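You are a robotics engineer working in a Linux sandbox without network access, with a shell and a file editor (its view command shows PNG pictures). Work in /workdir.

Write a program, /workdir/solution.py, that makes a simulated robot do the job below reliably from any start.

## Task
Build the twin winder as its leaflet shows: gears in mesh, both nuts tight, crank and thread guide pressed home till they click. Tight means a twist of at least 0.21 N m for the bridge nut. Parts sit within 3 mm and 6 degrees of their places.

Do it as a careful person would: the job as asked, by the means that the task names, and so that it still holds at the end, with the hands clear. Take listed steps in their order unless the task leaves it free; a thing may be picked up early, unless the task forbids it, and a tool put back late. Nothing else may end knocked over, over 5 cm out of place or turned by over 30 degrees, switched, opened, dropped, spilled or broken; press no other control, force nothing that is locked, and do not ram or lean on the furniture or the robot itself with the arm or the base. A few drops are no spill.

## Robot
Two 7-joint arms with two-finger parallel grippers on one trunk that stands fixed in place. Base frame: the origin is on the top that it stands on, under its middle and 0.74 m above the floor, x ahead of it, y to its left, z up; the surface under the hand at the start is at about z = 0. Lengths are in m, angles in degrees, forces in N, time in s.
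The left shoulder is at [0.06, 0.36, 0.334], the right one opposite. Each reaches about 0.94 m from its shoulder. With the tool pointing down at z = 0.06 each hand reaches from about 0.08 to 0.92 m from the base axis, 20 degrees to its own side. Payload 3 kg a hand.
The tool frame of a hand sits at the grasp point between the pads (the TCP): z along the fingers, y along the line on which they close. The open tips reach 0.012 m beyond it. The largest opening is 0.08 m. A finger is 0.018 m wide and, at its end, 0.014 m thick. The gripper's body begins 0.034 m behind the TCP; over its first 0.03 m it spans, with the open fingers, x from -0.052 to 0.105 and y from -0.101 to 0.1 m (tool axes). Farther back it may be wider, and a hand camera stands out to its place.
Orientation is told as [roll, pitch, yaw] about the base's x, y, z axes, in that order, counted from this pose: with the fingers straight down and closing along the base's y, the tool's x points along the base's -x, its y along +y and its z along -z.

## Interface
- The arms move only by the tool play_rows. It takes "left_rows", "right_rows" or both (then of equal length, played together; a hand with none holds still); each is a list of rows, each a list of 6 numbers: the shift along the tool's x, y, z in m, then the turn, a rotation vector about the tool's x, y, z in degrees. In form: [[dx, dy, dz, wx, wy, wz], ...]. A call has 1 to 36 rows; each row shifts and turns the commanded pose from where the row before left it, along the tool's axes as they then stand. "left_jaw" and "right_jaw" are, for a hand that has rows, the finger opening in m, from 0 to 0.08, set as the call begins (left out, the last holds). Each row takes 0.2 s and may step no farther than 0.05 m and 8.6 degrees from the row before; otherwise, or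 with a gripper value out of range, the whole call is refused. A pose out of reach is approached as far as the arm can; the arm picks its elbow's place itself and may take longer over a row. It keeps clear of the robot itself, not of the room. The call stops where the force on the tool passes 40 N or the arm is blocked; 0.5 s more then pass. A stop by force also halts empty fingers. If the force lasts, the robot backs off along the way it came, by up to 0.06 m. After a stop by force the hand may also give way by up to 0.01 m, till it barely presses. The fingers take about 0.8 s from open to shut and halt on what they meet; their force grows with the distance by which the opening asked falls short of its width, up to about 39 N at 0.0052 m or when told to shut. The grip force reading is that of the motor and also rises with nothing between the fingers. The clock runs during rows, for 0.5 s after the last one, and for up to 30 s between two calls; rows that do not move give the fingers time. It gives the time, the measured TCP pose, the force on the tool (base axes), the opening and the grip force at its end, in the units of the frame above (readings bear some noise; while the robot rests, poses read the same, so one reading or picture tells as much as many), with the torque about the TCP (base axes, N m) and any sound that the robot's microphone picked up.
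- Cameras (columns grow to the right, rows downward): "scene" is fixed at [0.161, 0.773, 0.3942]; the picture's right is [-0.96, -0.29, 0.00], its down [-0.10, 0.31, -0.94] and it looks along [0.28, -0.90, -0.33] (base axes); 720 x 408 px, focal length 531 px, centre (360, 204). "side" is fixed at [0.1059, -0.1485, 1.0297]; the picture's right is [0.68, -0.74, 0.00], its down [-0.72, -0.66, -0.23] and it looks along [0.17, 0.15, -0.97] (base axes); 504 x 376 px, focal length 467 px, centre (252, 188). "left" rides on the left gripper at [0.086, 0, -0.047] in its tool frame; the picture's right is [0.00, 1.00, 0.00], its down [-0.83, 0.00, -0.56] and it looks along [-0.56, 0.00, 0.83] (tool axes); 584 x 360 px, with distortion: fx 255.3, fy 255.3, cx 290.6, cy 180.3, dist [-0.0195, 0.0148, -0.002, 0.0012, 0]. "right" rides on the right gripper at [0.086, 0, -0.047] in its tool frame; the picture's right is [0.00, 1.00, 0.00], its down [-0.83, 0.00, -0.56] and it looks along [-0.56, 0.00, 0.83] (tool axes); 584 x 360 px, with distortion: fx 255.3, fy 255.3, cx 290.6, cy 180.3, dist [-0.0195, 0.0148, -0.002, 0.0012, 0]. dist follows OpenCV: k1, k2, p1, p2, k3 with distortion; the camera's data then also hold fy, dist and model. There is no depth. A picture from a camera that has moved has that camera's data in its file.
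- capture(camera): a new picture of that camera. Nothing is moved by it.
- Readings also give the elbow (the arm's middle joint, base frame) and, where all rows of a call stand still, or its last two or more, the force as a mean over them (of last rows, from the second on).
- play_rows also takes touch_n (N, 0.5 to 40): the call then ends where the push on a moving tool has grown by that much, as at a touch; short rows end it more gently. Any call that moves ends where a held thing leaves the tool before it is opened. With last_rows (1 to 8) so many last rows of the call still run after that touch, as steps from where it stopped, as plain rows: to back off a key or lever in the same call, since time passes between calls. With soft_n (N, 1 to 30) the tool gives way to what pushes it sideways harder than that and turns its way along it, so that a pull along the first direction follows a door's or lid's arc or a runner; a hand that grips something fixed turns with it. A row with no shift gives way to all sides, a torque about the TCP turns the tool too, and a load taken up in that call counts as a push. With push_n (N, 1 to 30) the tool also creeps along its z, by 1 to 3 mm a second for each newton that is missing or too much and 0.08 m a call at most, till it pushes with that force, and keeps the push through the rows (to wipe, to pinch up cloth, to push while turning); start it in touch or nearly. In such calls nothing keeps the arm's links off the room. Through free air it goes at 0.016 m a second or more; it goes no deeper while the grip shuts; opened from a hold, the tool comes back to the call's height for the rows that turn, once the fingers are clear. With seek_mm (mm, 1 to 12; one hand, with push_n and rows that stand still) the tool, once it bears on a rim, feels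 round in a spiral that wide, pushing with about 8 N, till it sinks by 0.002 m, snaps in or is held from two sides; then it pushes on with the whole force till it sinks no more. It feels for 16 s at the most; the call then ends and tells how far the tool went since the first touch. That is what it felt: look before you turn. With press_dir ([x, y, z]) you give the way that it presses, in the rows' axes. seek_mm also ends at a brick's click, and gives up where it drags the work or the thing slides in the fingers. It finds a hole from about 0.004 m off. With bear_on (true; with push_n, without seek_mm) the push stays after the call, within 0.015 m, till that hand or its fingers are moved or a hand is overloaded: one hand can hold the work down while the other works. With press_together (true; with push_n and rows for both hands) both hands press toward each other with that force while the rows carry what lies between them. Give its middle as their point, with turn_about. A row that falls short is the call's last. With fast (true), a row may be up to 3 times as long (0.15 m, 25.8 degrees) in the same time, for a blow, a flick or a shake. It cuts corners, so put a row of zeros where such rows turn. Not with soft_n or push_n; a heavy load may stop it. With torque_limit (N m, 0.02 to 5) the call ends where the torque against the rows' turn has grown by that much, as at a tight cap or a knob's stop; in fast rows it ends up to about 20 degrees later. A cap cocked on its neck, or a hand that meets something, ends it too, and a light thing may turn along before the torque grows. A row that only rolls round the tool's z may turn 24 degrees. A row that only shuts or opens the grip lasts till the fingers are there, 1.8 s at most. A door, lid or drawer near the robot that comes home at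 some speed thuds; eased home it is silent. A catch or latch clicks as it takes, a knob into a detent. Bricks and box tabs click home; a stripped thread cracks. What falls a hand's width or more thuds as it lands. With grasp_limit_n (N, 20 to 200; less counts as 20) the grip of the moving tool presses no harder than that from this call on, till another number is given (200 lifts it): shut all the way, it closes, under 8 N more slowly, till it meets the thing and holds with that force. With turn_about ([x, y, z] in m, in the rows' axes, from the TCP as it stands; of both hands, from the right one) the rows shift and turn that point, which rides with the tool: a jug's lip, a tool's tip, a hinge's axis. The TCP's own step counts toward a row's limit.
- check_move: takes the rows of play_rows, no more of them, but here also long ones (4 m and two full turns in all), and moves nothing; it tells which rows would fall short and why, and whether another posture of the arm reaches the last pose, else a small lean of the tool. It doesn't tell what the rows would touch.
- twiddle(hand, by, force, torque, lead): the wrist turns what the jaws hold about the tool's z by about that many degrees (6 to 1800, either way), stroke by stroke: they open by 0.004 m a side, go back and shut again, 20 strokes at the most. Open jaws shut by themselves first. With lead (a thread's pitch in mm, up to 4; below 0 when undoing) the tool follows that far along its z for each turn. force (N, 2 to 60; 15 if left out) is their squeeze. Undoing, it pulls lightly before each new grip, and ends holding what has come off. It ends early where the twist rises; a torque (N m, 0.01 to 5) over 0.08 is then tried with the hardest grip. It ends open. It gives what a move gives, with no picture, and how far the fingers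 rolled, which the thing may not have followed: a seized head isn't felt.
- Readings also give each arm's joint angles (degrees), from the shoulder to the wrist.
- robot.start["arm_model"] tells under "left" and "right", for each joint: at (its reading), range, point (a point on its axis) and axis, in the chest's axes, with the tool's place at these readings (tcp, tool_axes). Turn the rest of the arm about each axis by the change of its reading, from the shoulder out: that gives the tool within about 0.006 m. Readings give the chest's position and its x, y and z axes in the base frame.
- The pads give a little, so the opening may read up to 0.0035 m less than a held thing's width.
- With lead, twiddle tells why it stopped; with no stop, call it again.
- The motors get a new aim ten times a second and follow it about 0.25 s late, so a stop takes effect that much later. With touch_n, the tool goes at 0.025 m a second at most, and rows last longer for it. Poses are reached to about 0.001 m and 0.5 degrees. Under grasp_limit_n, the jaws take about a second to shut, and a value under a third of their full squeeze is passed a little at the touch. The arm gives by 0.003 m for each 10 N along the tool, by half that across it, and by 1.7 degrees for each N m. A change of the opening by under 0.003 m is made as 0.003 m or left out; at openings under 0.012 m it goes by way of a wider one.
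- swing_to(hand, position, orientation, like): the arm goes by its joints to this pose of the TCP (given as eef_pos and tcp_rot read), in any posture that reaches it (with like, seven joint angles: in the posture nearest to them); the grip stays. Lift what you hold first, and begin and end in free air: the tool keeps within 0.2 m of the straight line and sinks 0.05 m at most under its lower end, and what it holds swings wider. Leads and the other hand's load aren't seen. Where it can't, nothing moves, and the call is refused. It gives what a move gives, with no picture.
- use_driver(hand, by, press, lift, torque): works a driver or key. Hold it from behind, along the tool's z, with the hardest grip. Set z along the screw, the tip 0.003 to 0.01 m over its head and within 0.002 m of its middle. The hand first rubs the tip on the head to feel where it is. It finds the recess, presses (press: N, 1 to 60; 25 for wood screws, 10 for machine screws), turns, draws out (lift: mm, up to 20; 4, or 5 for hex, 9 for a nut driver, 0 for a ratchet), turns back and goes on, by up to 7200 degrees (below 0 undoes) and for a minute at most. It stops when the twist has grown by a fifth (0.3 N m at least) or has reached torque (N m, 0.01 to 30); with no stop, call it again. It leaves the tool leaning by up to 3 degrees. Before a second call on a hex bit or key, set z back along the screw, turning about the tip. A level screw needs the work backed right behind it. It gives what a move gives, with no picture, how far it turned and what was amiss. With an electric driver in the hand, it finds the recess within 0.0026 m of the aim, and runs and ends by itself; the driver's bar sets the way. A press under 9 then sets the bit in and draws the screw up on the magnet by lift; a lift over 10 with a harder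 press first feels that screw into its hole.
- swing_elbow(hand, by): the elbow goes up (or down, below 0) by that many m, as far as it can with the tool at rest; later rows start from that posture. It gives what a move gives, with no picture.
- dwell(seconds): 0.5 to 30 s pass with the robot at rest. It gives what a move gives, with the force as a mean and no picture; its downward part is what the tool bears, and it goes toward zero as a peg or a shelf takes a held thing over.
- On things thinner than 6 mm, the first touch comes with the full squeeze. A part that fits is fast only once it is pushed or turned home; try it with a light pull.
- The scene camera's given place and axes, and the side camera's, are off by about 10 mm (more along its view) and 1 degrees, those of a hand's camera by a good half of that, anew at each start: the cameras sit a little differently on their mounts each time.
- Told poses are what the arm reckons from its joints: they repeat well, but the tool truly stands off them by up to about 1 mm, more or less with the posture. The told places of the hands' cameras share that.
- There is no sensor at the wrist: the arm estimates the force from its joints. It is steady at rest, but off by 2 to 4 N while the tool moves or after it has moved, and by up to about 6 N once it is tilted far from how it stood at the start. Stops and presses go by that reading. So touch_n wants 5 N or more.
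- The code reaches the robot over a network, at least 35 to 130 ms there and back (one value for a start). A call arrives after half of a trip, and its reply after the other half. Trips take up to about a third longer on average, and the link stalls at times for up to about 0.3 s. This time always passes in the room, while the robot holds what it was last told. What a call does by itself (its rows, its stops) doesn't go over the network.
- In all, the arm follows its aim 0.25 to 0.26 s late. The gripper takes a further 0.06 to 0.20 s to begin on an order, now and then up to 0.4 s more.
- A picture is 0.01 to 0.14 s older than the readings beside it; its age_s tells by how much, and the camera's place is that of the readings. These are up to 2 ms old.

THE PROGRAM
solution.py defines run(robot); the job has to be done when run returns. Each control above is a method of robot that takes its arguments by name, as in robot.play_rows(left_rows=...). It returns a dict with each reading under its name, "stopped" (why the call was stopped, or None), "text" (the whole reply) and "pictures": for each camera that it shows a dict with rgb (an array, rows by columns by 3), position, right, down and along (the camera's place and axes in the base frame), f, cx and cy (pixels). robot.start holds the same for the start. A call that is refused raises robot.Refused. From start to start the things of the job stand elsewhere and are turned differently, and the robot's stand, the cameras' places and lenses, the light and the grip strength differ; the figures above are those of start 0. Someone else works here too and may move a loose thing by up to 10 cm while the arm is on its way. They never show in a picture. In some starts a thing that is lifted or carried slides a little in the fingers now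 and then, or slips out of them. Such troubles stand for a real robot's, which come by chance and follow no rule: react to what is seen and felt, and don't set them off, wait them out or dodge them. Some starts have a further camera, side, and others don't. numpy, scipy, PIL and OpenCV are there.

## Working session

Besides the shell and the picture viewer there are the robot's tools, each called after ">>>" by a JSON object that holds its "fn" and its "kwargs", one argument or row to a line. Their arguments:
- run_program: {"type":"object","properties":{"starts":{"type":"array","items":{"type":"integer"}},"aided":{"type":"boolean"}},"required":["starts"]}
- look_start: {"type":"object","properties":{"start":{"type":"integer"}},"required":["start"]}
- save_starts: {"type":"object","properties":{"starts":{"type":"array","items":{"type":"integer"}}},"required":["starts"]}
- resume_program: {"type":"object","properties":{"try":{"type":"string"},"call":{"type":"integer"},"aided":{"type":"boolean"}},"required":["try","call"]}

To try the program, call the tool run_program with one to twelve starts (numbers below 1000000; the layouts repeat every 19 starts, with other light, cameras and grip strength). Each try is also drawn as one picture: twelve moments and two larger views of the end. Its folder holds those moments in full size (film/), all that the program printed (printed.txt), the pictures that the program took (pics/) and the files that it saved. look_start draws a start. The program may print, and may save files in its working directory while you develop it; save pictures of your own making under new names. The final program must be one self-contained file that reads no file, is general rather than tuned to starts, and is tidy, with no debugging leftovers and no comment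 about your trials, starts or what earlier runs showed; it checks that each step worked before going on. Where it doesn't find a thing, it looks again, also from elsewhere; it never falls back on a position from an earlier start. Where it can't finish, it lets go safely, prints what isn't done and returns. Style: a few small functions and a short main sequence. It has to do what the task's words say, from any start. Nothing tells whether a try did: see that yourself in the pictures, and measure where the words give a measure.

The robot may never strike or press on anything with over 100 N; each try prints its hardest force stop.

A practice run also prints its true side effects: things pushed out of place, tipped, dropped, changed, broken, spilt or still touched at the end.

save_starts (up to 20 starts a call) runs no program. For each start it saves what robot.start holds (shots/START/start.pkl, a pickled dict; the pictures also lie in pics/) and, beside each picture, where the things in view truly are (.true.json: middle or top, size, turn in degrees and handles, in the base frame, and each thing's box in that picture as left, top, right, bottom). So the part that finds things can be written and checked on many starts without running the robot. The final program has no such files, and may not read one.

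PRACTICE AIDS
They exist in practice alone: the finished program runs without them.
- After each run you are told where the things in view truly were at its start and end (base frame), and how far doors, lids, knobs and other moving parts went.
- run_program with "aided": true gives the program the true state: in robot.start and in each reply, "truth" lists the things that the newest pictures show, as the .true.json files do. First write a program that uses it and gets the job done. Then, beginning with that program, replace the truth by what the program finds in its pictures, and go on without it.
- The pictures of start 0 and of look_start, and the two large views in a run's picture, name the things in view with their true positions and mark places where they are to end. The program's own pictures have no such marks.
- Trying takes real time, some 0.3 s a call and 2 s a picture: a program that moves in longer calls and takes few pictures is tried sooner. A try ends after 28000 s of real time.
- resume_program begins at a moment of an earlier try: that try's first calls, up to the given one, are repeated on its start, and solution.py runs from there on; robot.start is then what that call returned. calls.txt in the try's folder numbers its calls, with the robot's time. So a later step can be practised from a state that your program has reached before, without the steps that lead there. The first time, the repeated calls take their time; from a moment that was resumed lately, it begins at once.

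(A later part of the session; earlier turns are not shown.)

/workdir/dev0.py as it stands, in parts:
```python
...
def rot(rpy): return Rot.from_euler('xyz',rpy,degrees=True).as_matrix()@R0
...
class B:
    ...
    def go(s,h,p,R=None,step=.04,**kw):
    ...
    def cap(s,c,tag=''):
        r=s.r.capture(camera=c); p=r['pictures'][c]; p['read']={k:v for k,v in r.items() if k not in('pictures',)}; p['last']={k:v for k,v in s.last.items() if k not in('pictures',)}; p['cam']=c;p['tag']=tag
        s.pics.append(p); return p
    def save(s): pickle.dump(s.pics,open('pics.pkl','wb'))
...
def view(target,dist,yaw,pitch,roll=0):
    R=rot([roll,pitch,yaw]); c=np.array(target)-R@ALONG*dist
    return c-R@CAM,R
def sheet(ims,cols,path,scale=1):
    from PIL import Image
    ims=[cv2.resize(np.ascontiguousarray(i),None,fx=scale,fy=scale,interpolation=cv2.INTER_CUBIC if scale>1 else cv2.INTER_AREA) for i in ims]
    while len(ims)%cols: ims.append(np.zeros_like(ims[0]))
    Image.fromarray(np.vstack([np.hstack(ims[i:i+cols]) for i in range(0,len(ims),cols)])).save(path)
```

View /workdir/v/a.png

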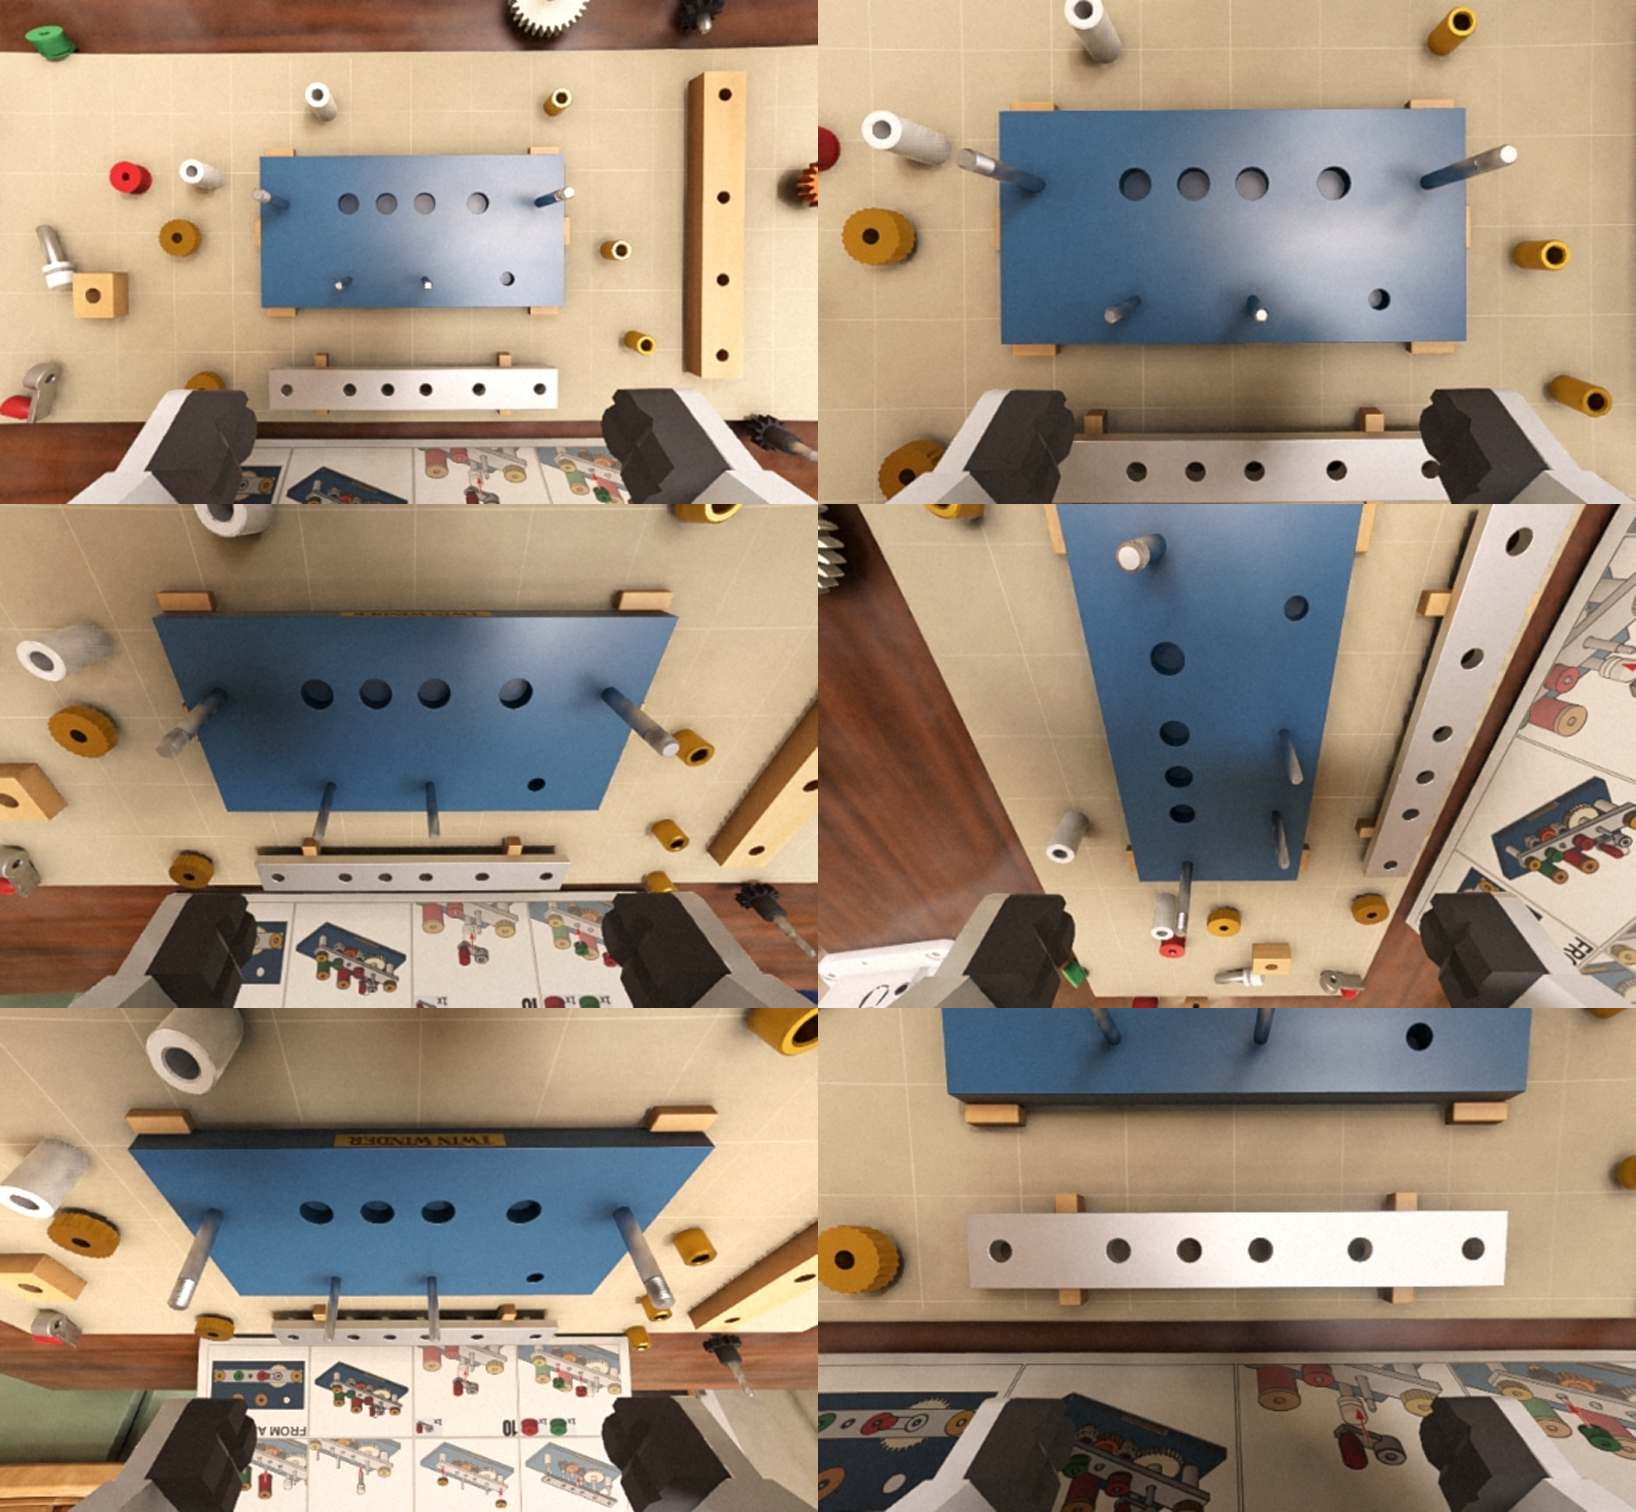

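View /workdir/v/b.png

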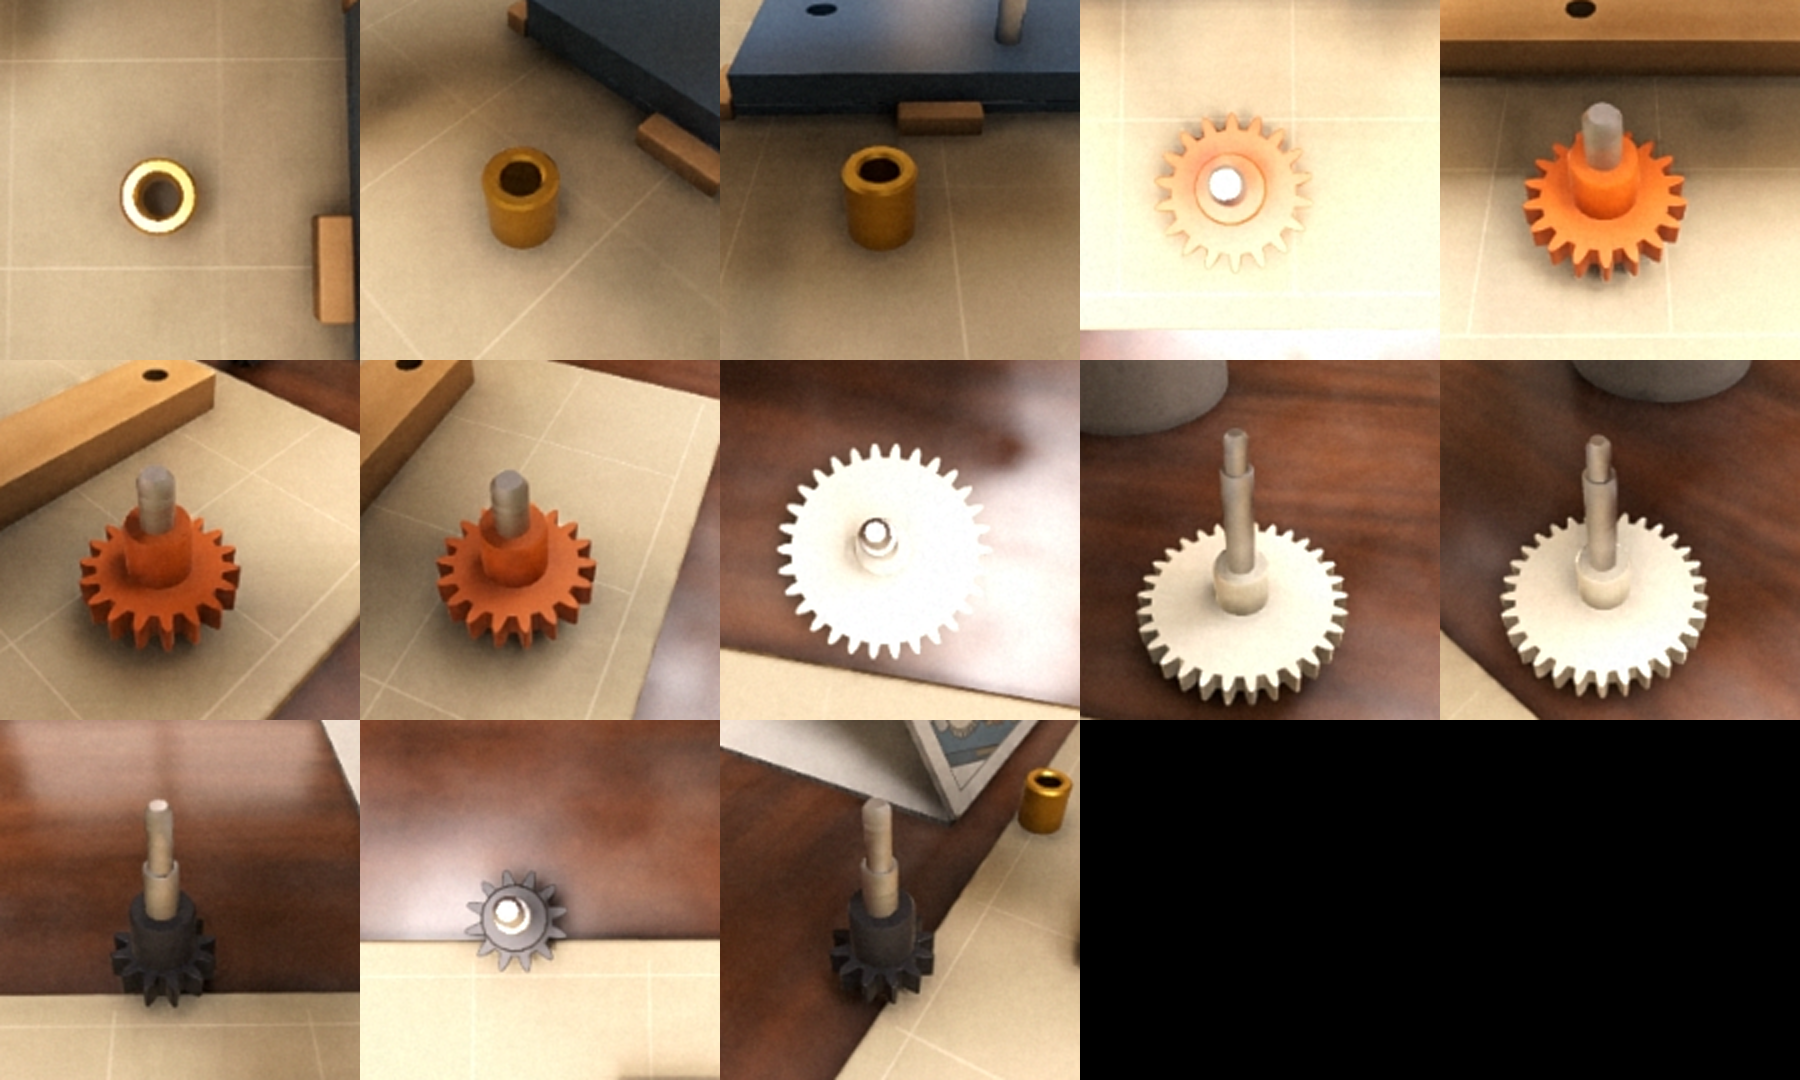

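View /workdir/v/c.png

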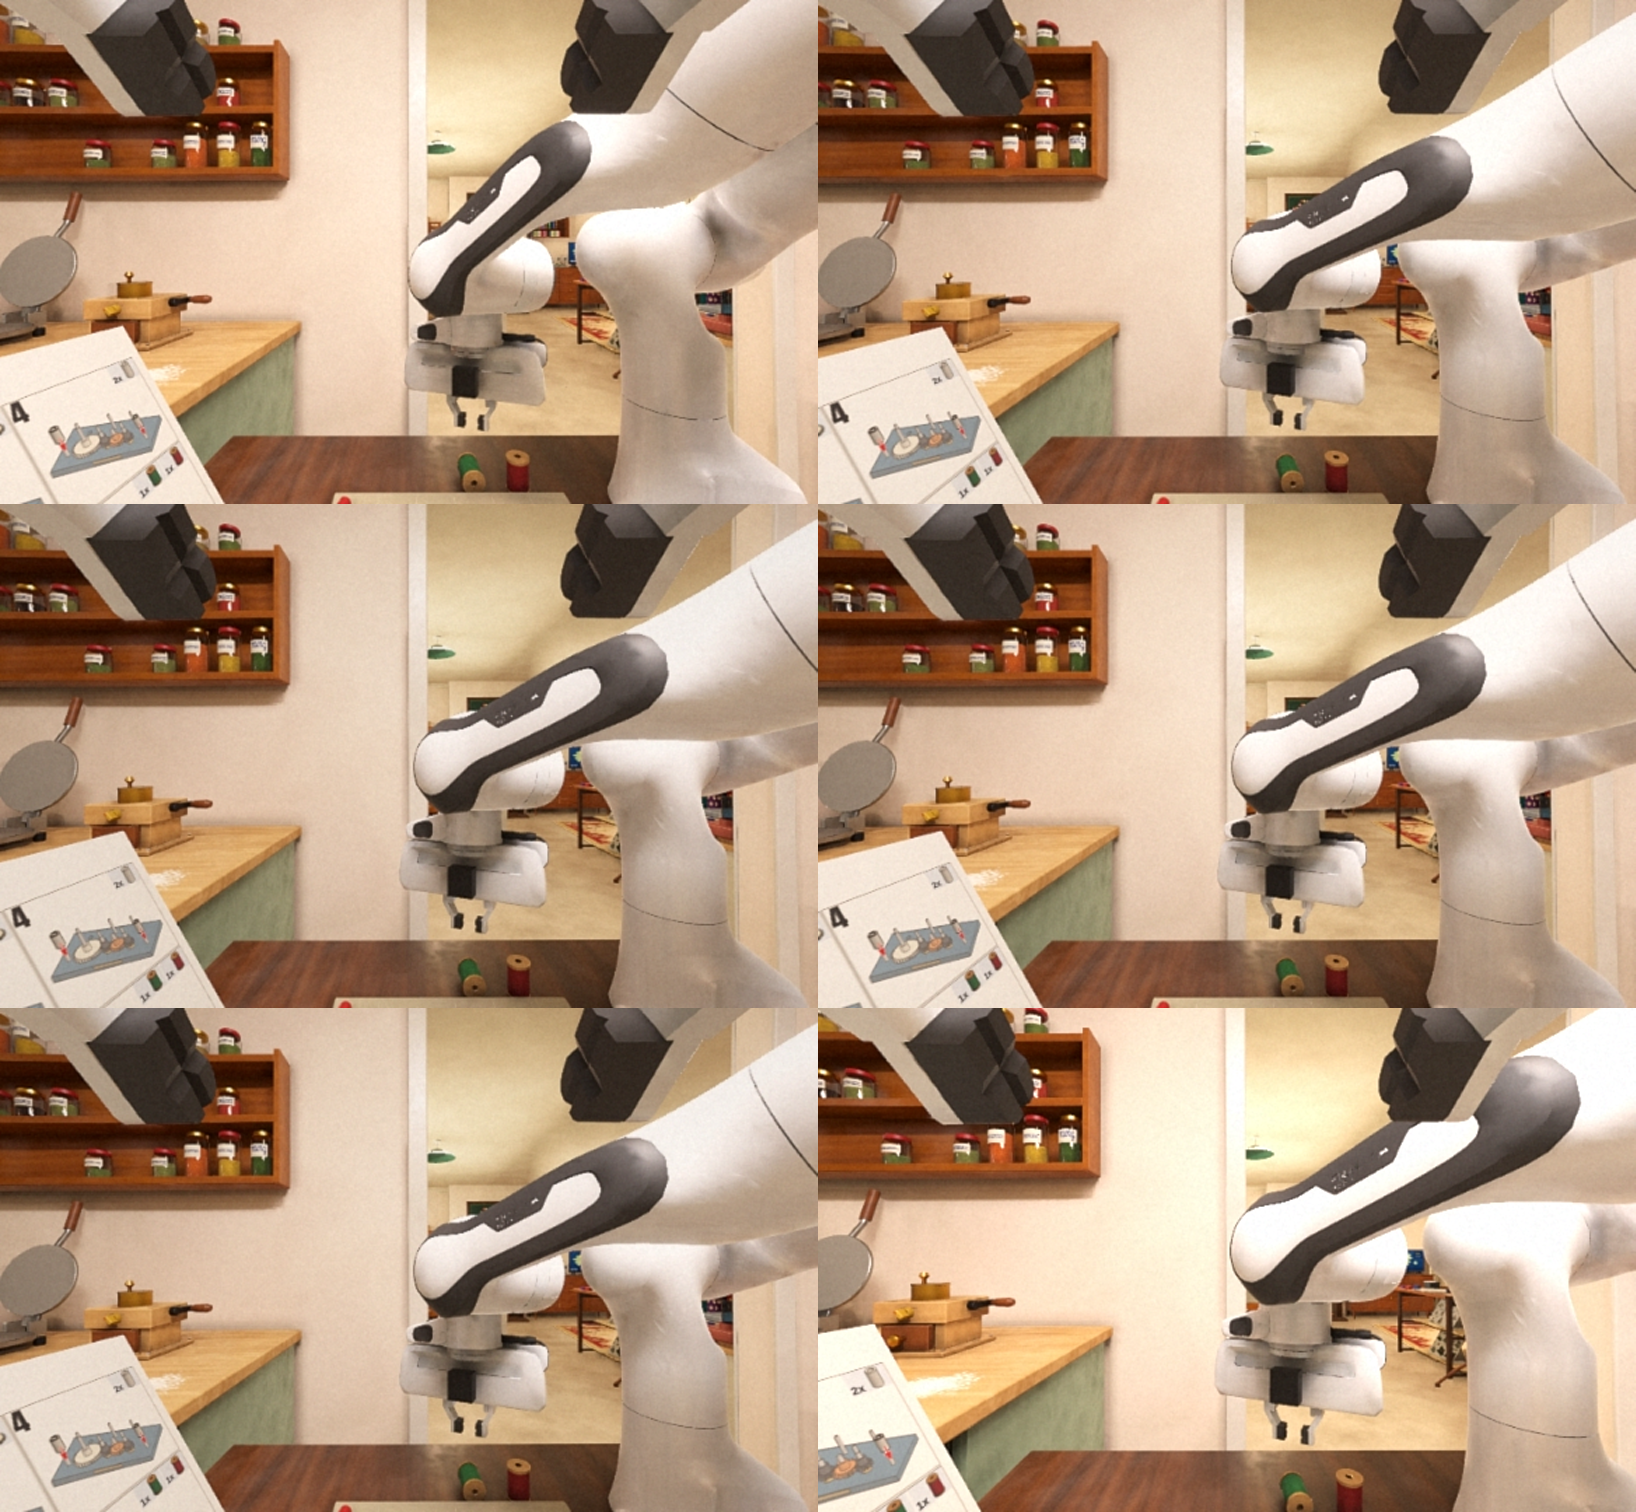

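```bash
cd /workdir; python3 - <<'E'
from dev0 import *
P=pickle.load(open('runs/004_start0/pics.pkl','rb'))
sheet([P[i]['rgb'][20:300,90:490][::-1,::-1] for i in (38,43,48,49,51,52)],3,'v/a.png',1.4)
E
cat > solution.py <<'E'
import sys
sys.path.insert(0,'/workdir')
from dev0 import *
import io,contextlib
def run(robot):
  b=B(robot)
  with open('log.txt','w') as f, contextlib.redirect_stdout(f):
    b.go('left',[.45,.2,.33])
    b.go('right',[.45,-.15,.33],rot([0,0,0]),jaw=.02)
    b.go('left',*view([.45,-.15,.39],.3,-90,-56)); b.cap('left','hand')
    b.go('left',*view([.45,-.15,.37],.22,-90,-56)); b.cap('left','hand')
    for yaw,j in ((45,.02),(90,.08),(90,.0),(0,.02),(-90,.02),(0,.02)):
        b.go('right',[.45,-.15,.33],rot([0,0,yaw]),jaw=j);b.go('right',[.45,-.15,.33],rot([0,0,yaw])); b.cap('left','hand'); b.cap('right','fing')
    b.go('left',*view([.45,-.15,.33],.15,-90,-56)); b.cap('left','hand')
    b.go('left',*view([.45,-.15,.37],.22,-90,-56))
    b.go('right',[.45,-.15,.33],rot([0,0,90]),jaw=.02)
    b.go('left',*view([.45,-.15,.33],.16,-90,-56)); b.cap('left','hand')
    b.cap('scene'); b.cap('side')
    b.go('left',[.45,.2,.33])
    t=time.time()
    r=robot.swing_to(hand='right',position=[.45,-.4,.25],orientation=[0,0,-60],like=[0,0,0,140,0,40,-60]); print(time.time()-t,r['text'])
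    t=time.time()
    r=robot.swing_to(hand='left',position=[.15,-.1,.25],orientation=[0,0,-90]); print(time.time()-t,r['text'])
    b.save()
E
```

```text
(no output)
```

View /workdir/v/a.png

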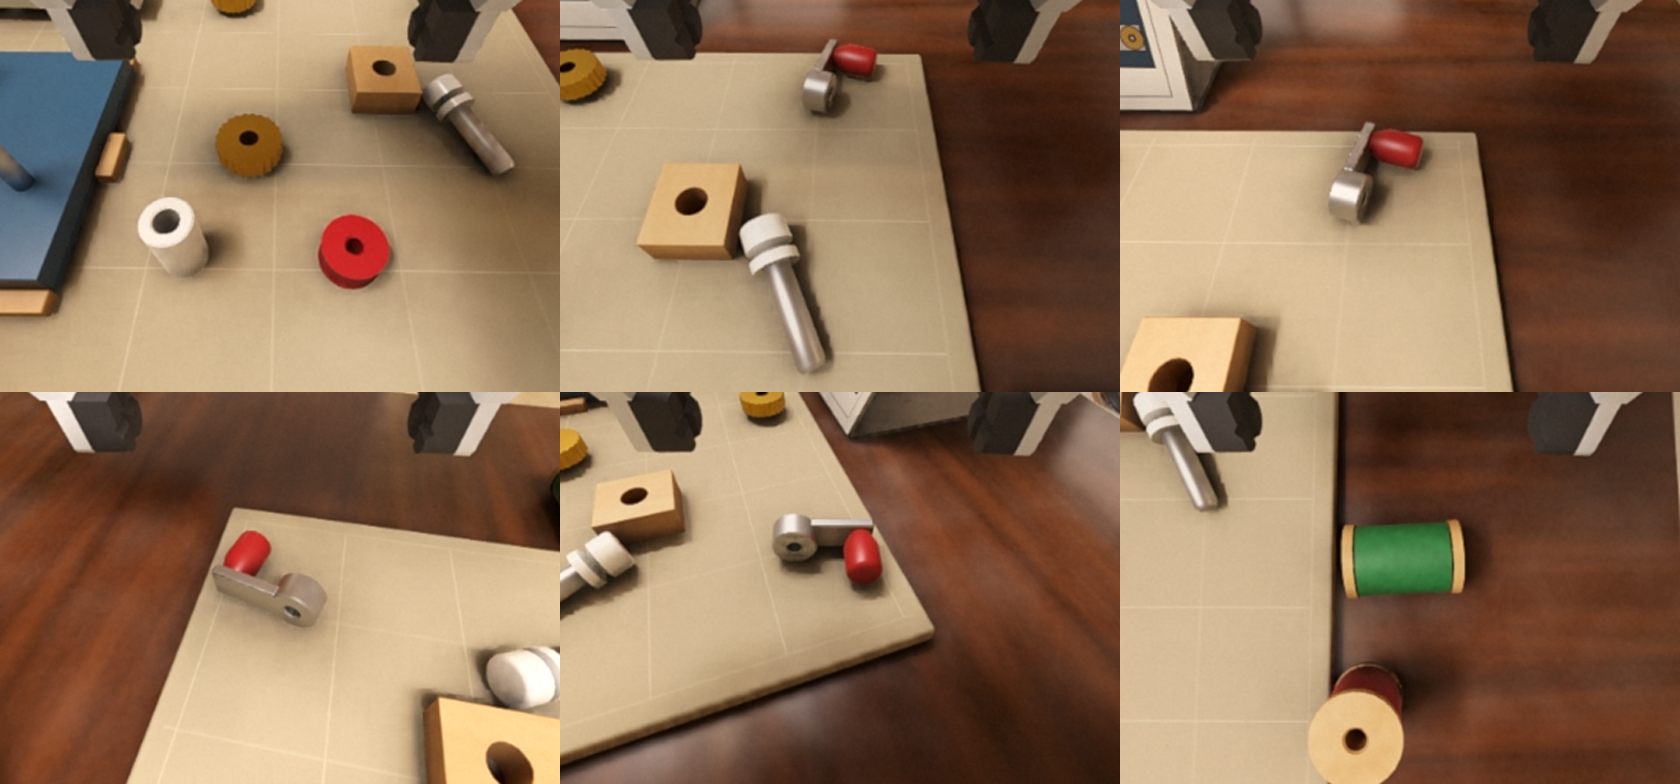

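>>> {"fn": "run_program", "kwargs": {
  "starts": [0]
}}

```text
start 0: the program crashed; ended at 40 s after 41 calls; force stops 0; side effects: none; picture: runs/005_start0/film.png
truly, at the start (base frame, m): brass bush middle [0.237, 0.097, 0.018], turned -170.0 degrees; brass bush middle [0.356, 0.144, 0.018], turned -28.0 degrees; brass bush middle [0.49, 0.182, 0.018], turned -140.0 degrees; brass bush middle [0.431, 0.164, 0.018], turned 70.0 degrees; big gear middle [0.151, 0.09, 0.04], turned 75.0 degrees; spindle gear middle [0.15, 0.214, 0.01], turned 135.0 degrees; idler gear middle [0.306, 0.302, 0.034], turned 12.0 degrees; spindle gear middle [0.505, 0.267, 0.033], turned -168.0 degrees; bridge bar middle [0.465, -0.02, 0.023], turned -90.0 degrees; spacer tube middle [0.239, -0.09, 0.025], turned 31.0 degrees; red thread bobbin middle [0.295, -0.25, 0.016], turned -90.0 degrees; red thread reel middle [0.248, -0.396, 0.024], turned 43.0 degrees; spacer tube middle [0.295, -0.185, 0.025], turned -90.0 degrees; green thread bobbin middle [0.184, -0.314, 0.012], turned 102.0 degrees; green thread reel middle [0.312, -0.412, 0.015], turned -177.0 degrees; bridge nut middle [0.344, -0.208, 0.016], turned 41.0 degrees
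truly, at the end (base frame, m): brass bush middle [0.237, 0.097, 0.018], turned -170.0 degrees; brass bush middle [0.356, 0.144, 0.018], turned -28.0 degrees; brass bush middle [0.49, 0.182, 0.018], turned -140.0 degrees; brass bush middle [0.431, 0.164, 0.018], turned 70.0 degrees; big gear middle [0.151, 0.09, 0.04], turned 75.0 degrees; spindle gear middle [0.15, 0.214, 0.01], turned 135.0 degrees; idler gear middle [0.306, 0.302, 0.034], turned 12.0 degrees; spindle gear middle [0.505, 0.267, 0.033], turned -168.0 degrees; bridge bar middle [0.465, -0.02, 0.023], turned -90.0 degrees; spacer tube middle [0.239, -0.09, 0.025], turned 31.0 degrees; red thread bobbin middle [0.295, -0.25, 0.016], turned -90.0 degrees; red thread reel middle [0.248, -0.396, 0.024], turned 43.0 degrees; spacer tube middle [0.295, -0.185, 0.025], turned -90.0 degrees; green thread bobbin middle [0.184, -0.314, 0.012], turned 102.0 degrees; green thread reel middle [0.312, -0.412, 0.015], turned -177.0 degrees; bridge nut middle [0.344, -0.208, 0.016], turned 41.0 degrees
Traceback (most recent call last):
  File "solution.py", line 23, in run
    r=robot.swing_to(hand='left',position=[.15,-.1,.25],orientation=[0,0,-90]); print(time.time()-t,r['text'])
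Refused: it found no way there; nothing moved
```

```bash
cd /workdir; tail -22 runs/005_start0/log.txt | grep -v '^left_' | cut -c1-200; cat >> dev0.py <<'E'
def loadpics(run):
    import glob,json,os
    from PIL import Image
    out=[]
    for f in sorted(glob.glob(run+'/pics/*.png'),key=lambda f:(int(os.path.basename(f).split('_')[0]),f)):
        p={k:(np.array(v) if isinstance(v,list) else v) for k,v in json.load(open(f[:-4]+'.json')).items()}
        p['rgb']=np.array(Image.open(f).convert('RGB')); n=os.path.basename(f)[:-4]; p['call']=int(n.split('_')[0]); p['cam']=n.split('_')[1]; out.append(p)
    return out
def proj(pic,X):
    X=np.array(X,float); sh=X.shape[:-1]
    c=(X.reshape(-1,3)-pic['position'])@np.array([pic['right'],pic['down'],pic['along']]).T
    x,y=c[:,0]/c[:,2],c[:,1]/c[:,2]; k1,k2,p1,p2,k3=pic.get('dist',np.zeros(5)); r=x*x+y*y; g=1+k1*r+k2*r*r+k3*r**3
    return np.stack([(x*g+2*p1*x*y+p2*(r+2*x*x))*pic['f']+pic['cx'],(y*g+p1*(r+2*y*y)+2*p2*x*y)*pic.get('fy',pic['f'])+pic['cy']],-1).reshape(*sh,2)
def rect(pic,o,a,b,ar,br,k=4,grid=10):
    "rectify onto plane o+a*s+b*t ; s right, t down; mm"
    s=np.arange(ar[0],ar[1],1/k);t=np.arange(br[0],br[1],1/k)
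    X=np.array(o)+s[None,:,None]*np.array(a)/1000+t[:,None,None]*np.array(b)/1000
    uv=proj(pic,X).astype(np.float32); im=cv2.remap(pic['rgb'],uv[...,0],uv[...,1],cv2.INTER_CUBIC)
    if grid:
        g=im.copy()
        for v in range(-1000,1000,grid):
            cv2.line(g,(int((v-ar[0])*k),0),(int((v-ar[0])*k),9999),(0,255,255),1); cv2.line(g,(0,int((v-br[0])*k)),(9999,int((v-br[0])*k)),(0,255,255),1)
        im=cv2.addWeighted(im,.65,g,.35,0)
        for v in range(-1000,1000,grid*2):
            cv2.putText(im,str(v),(int((v-ar[0])*k)+1,12),0,.4,(0,0,255),1); cv2.putText(im,str(v),(0,int((v-br[0])*k)-1),0,.4,(0,0,255),1)
    return im
E
python3 - <<'E'
from dev0 import *
P=[p for p in loadpics('runs/005_start0') if p['cam']=='left'][1:]
print(len(P))
o=[.45,-.15,.33]
sheet([rect(P[i],o,[-1,0,0],[0,0,-1],(-125,135),(-200,25),3) for i in (1,3)],2,'v/a.png')
sheet([rect(P[i],o,[-1,0,0],[0,0,-1],(-50,50),(-60,20),7,5) for i in (8,9)],2,'v/b.png')
E
```

```text
right go [ 0.45 -0.15  0.33] err mm [ 0.1 -0.1  0.2] deg [-0.1  0.2 -0.1] F [-0.8, 1.6, -0.8] t 32.1 gap 0.02 [25.3, -17.7, 2.8, 137.9, 1.0, 59.9, -62.4]
left go [ 0.45   -0.0771  0.3745] err mm [0.3 0.4 0.6] deg [ 0.2  -0.11  0.07] F [-0.2, 0.3, 1.5] t 33.1 gap 0.08 [84.0, -8.2, -39.8, 130.8, 71.7, 34.3, -102.4]
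left go [0.45 0.2  0.33] err mm [ 0.6 -1.  -2. ] deg [-0.2  -0.11  0.07] F [-2.9, -1.0, -0.4] t 36.2 gap 0.08 [56.4, -33.7, -49.1, 152.4, 42.5, 47.6, -108.5]
3.136544942855835 time: 40.0
right_eef_pos: [0.4497, -0.4002, 0.2498]
right_tcp_rot: [0.2, -0.1, -59.9]
right_force: [-0.3, 0.9, -1.1]
right_wrist_torque: [-0.21, -0.03, 0.03]
right_finger_gap: 0.02
right_gripper_force: 0.1
right_joint angles: [-83.8, -70.2, 70.8, 147.7, 63.7, 83.0, 6.7]
right_elbow: [0.1061, -0.065, 0.466]
chest position: [0.0002, 0.0, 0.3339]
chest axes: [[1.0, 0.0, 0.0], [0.0, 1.0, 0.0], [0.0, 0.0, 1.0]]
10
```

View /workdir/v/a.png

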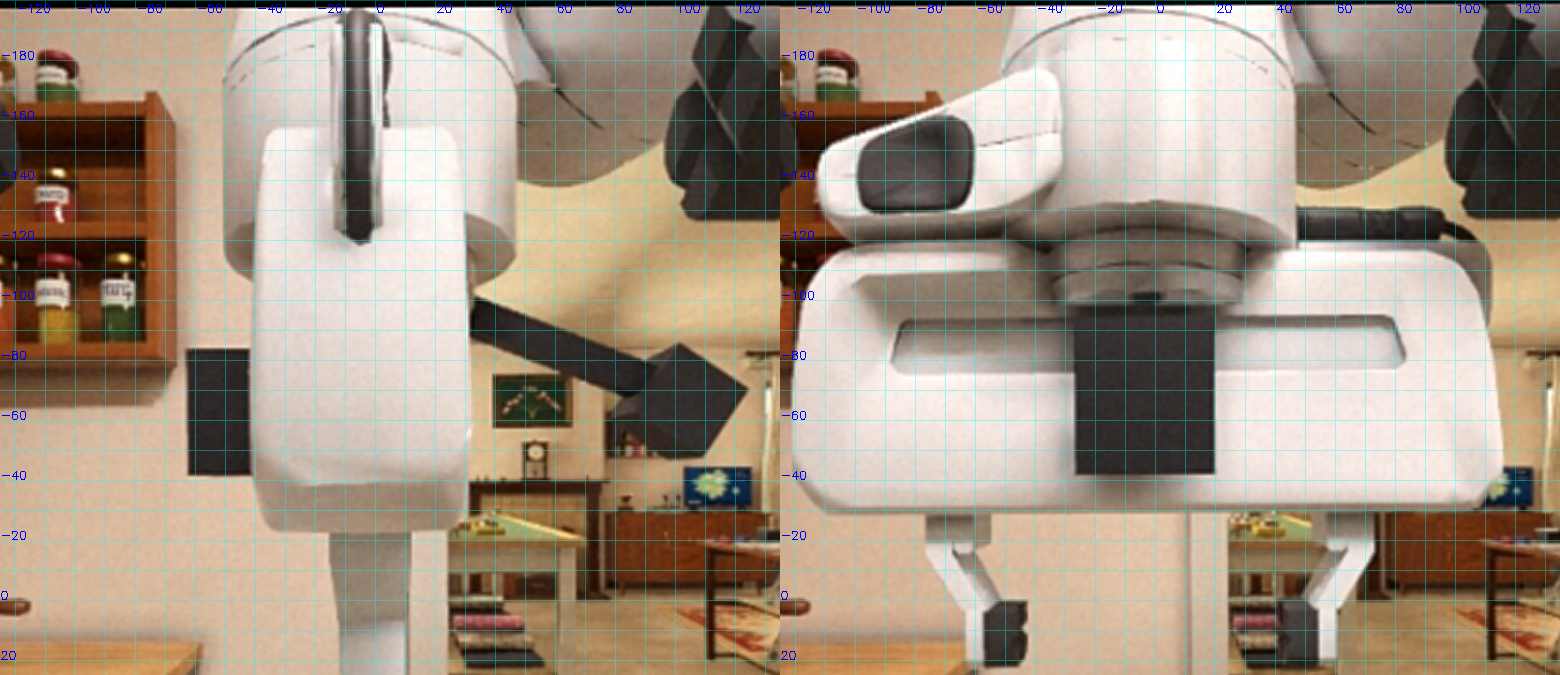

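View /workdir/v/b.png

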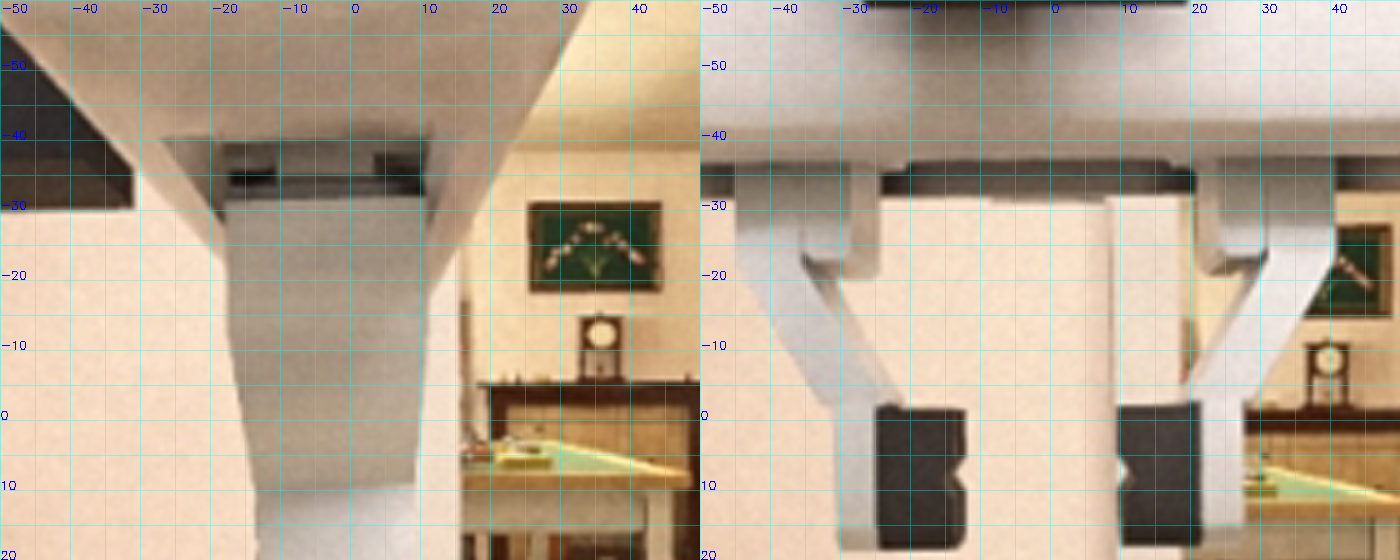

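```bash
cd /workdir
mkdir -p src; cat > src/a_geom.py <<'E'
"""Builds the twin winder. Lengths are in mm, angles in degrees, poses are 4 x 4 matrices."""
import itertools
from dataclasses import dataclass

import cv2
import numpy as np
from scipy import ndimage
from scipy.spatial.transform import Rotation

# ---------------------------------------------------------------- poses


def shift(x=0.0, y=0.0, z=0.0):
    pose = np.eye(4)
    pose[:3, 3] = x, y, z
    return pose


def turn(x=0.0, y=0.0, z=0.0):
    """The pose of a rotation vector."""
    pose = np.eye(4)
    pose[:3, :3] = cv2.Rodrigues(np.radians([x, y, z]))[0]
    return pose


def rotvec(pose):
    return Rotation.from_matrix(pose[..., :3, :3]).as_rotvec(degrees=True)


def nudge(step):
    return shift(*step[:3]) @ turn(*step[3:])


def apply(pose, points):
    return points @ np.swapaxes(pose[..., :3, :3], -1, -2) + pose[..., None, :3, 3]


def unit(vectors):
    return vectors / (norm(vectors, axis=-1, keepdims=True) + 1e-9)


def tilt_of(pose):
    return np.degrees(np.arccos(np.clip(pose[..., 2, 2], -1, 1)))


def yaw_of(pose):
    return np.degrees(np.arctan2(pose[1, 0], pose[0, 0]))


def wrapped(angle, period=360.0):
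    return (angle + period / 2) % period - period / 2


inv, norm = np.linalg.inv, np.linalg.norm
FLIP = turn(y=180)
E
cat > meas.py <<'E'
# offline: SIFT bundle adjustment for the mount, to measure part geometry
exec(open('/workdir/src/a_geom.py').read())
from dev0 import loadpics,sheet,rect,proj
from scipy.optimize import least_squares
import pickle
def campose(p):
    T=np.eye(4); T[:3,:3]=Rotation.from_matrix(np.array([p['right'],p['down'],p['along']]).T).as_matrix(); T[:3,3]=np.array(p['position'])*1000; return T
if __name__=='__main__':
  P=pickle.load(open('runs/004_start0/pics.pkl','rb'))
  for h in('left','right'):
    Ms=[]
    for p in P:
        if p['cam']==h:
            T=shift(*np.array(p['last'][h+'_eef_pos'])*1000); T[:3,:3]=Rotation.from_euler('xyz',p['last'][h+'_tcp_rot'],degrees=True).as_matrix(); T=T@FLIP
            Ms.append(inv(T)@campose(p))
    print(np.round(np.mean(Ms,0),5),np.round(np.std(Ms,0),4).max(0))
E
python3 meas.py
```

```text
[[-2.000000e-04 -8.265100e-01 -5.629200e-01  8.632357e+01]
 [ 1.000000e+00  3.200000e-04 -8.300000e-04 -2.321490e+00]
 [ 8.700000e-04 -5.629200e-01  8.265100e-01 -4.808181e+01]
 [ 0.000000e+00  0.000000e+00  0.000000e+00  1.000000e+00]] [0.0011 0.001  0.0011 0.2126]
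[[-3.700000e-04 -8.274700e-01 -5.615100e-01  8.561401e+01]
 [ 1.000000e+00  2.100000e-04 -9.700000e-04  1.313120e+00]
 [ 9.200000e-04 -5.615100e-01  8.274700e-01 -4.682868e+01]
 [ 0.000000e+00  0.000000e+00  0.000000e+00  1.000000e+00]] [0.0011 0.0011 0.0011 0.1962]
```

```bash
cd /workdir; python3 - <<'E'
from meas import *
ims=[]
for s in range(19):
    d=pickle.load(open(f'shots/{s}/start.pkl','rb'))
    o=[]
    for h in('left','right'):
        p=d['pictures'][h]
        T=shift(*np.array(d[h+'_eef_pos'])*1000); T[:3,:3]=Rotation.from_euler('xyz',d[h+'_tcp_rot'],degrees=True).as_matrix(); T=T@FLIP
        M=inv(T)@campose(p); o+=[np.round(M[:3,3],1),np.round(M[:3,2],3)]
        if s<9: ims.append(p['rgb'][230:,40:540])
    if s<8: print(s,*o,p['cx'],p['cy'],p['dist'])
sheet(ims,3,'v/a.png')
E
```

```text
0 [ 86.5  -2.3 -48.1] [-0.562 -0.001  0.827] [ 85.6   1.3 -46.9] [-0.561 -0.001  0.828] 290.6 180.3 [-0.0195  0.0148 -0.002   0.0012  0.    ]
1 [ 86.1  -2.2 -48.1] [-0.563  0.     0.826] [ 85.4   1.4 -46.9] [-0.562  0.001  0.827] 290.6 180.3 [-0.0195  0.0148 -0.002   0.0012  0.    ]
2 [ 85.9  -2.3 -48.2] [-0.562  0.001  0.827] [ 85.5   0.9 -47. ] [-0.563  0.     0.827] 290.6 180.3 [-0.0195  0.0148 -0.002   0.0012  0.    ]
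3 [ 86.1  -2.4 -48. ] [-0.563  0.     0.826] [ 85.5   1.1 -47. ] [-0.563 -0.001  0.826] 290.6 180.3 [-0.0195  0.0148 -0.002   0.0012  0.    ]
4 [ 86.3  -2.3 -48.4] [-0.562 -0.     0.827] [ 85.7   1.2 -46.8] [-0.563 -0.     0.826] 290.6 180.3 [-0.0195  0.0148 -0.002   0.0012  0.    ]
5 [ 86.1  -2.3 -48.3] [-0.563 -0.002  0.826] [ 85.9   1.2 -47.2] [-0.563 -0.001  0.826] 290.6 180.3 [-0.0195  0.0148 -0.002   0.0012  0.    ]
6 [ 86.2  -2.2 -48. ] [-0.563 -0.     0.827] [ 85.2   1.2 -46.7] [-0.562 -0.     0.827] 290.6 180.3 [-0.0195  0.0148 -0.002   0.0012  0.    ]
7 [ 86.3  -1.8 -47.8] [-0.563 -0.001  0.827] [ 85.8   1.3 -46.8] [-0.562  0.     0.827] 290.6 180.3 [-0.0195  0.0148 -0.002   0.0012  0.    ]
```

View /workdir/v/a.png

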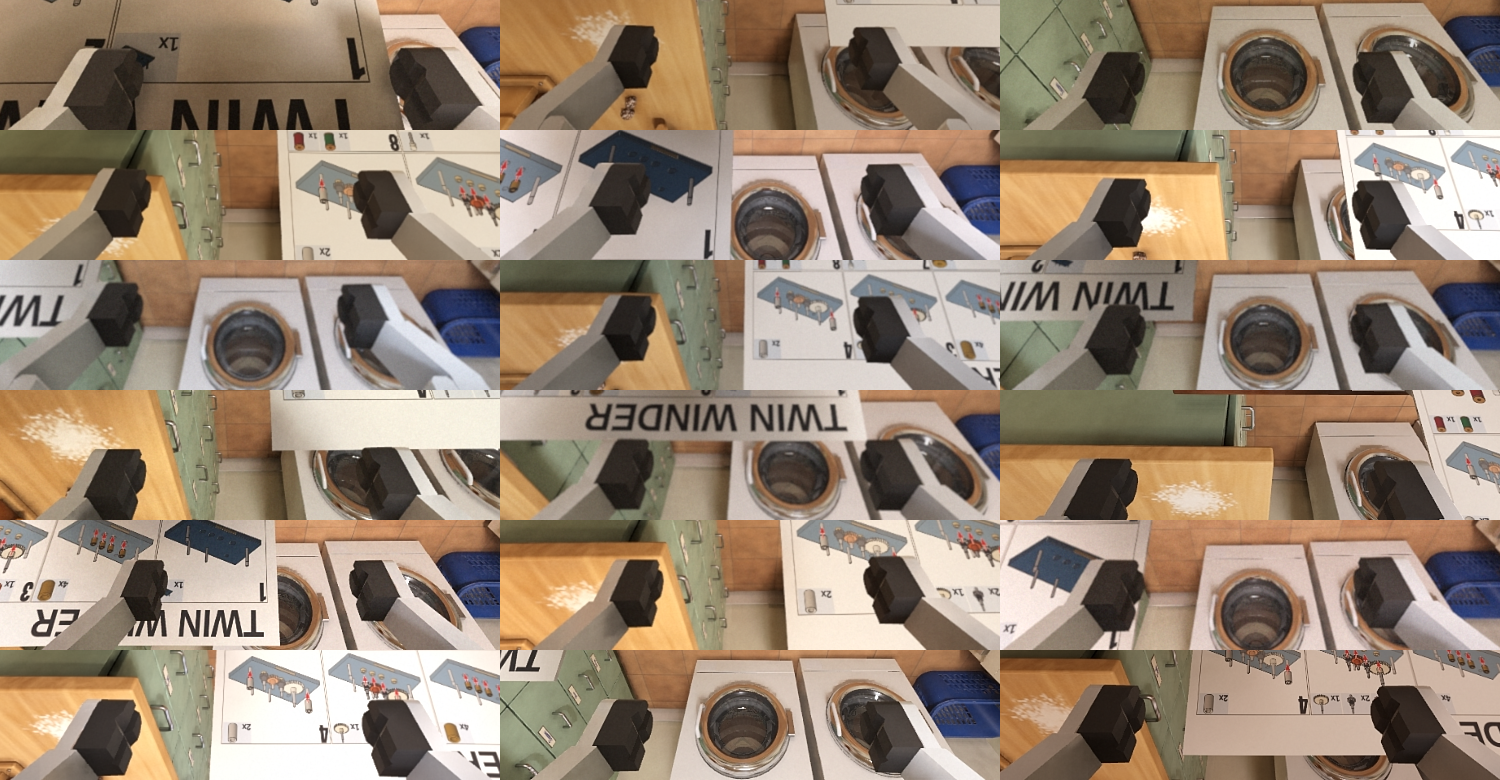

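```bash
cd /workdir; cat >> meas.py <<'E'
def setcam(p,T):
    q=dict(p); q['position']=T[:3,3]/1000; q['right'],q['down'],q['along']=T[:3,:3].T; return q
def ba(P):
    sift=cv2.SIFT_create(contrastThreshold=.02); F=[]
    for p in P:
        g=cv2.cvtColor(p['rgb'],cv2.COLOR_RGB2GRAY); m=np.full(g.shape,255,np.uint8); m[245:,:215]=0; m[245:,375:]=0
        k,d=sift.detectAndCompute(g,m); K=np.array([[p['f'],0,p['cx']],[0,p['f'],p['cy']],[0,0,1]])
        uv=np.array([x.pt for x in k])-.25
        F.append((np.c_[cv2.undistortPoints(uv[:,None],K,np.array(p['dist'],float))[:,0],np.ones(len(k))],d))
    Ts=[campose(p) for p in P]; M=[]
    for i,j in itertools.combinations(range(len(P)),2):
        if norm(Ts[i][:3,3]-Ts[j][:3,3])<30: continue
        m=[a for a,b in cv2.BFMatcher().knnMatch(F[i][1],F[j][1],k=2) if a.distance<.65*b.distance]
        if len(m)>10: M.append((i,j,F[i][0][[a.queryIdx for a in m]],F[j][0][[a.trainIdx for a in m]]))
    def res(x):
        D=nudge(x); out=[]
        for i,j,a,b in M:
            T=inv(Ts[j]@D)@Ts[i]@D; E=np.cross(T[:3,3],T[:3,:3].T).T; l=a@E.T; l2=b@E
            out.append(255*(l*b).sum(1)/np.sqrt((l[:,:2]**2+l2[:,:2]**2).sum(1)))
        return np.concatenate(out)
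    x=np.zeros(6)
    for s in(4,1,.3): r=least_squares(res,x,loss='cauchy',f_scale=s); x=r.x
    print(len(r.fun),np.median(abs(r.fun)),np.round(x,2)); return x
if __name__=='__main__':
    out=[]
    X={h:ba([p for p in P if p['cam']==h and p['tag']!='hand']) for h in('left','right')}
    pickle.dump([setcam(p,campose(p)@nudge(X[p['cam']])) for p in P[:57]],open('cal004.pkl','wb'))
E
python3 meas.py | tail -2; python3 - <<'E'
from meas import *
P=pickle.load(open('cal004.pkl','rb'))
def side(i,c,ar,br,k=7):
    p=P[i]; c=np.array(c)/1000; h=c-p['position']; h[2]=0; h=unit(h)
    return rect(p,c,[h[1],-h[0],0],[0,0,-1],ar,br,k,5)
a=np.hstack([side(21,(151,90,0),(-35,35),(-90,10)),side(23,(505,267,0),(-20,20),(-90,10)),side(18,(306,302,9),(-25,25),(-90,10)),side(15,(356,144,9),(-15,15),(-90,10)),side(8,(328,80,0),(-15,15),(-90,10)),side(8,(388,-10,0),(-10,10),(-90,10))])
sheet([a],1,'v/a.png')
sheet([rect(P[i],[.35,-.02,.024],[0,-1,0],[-1,0,0],(-135,135),(-145,75),3) for i in (1,34)],2,'v/b.png')
E
```

```text
2651 7.035893199316867 [-2.08  3.47 18.29 -0.17 -0.02  0.25]
2480 0.626217744897181 [-1.74  1.76 -6.06 -0.04 -0.06 -0.31]
```

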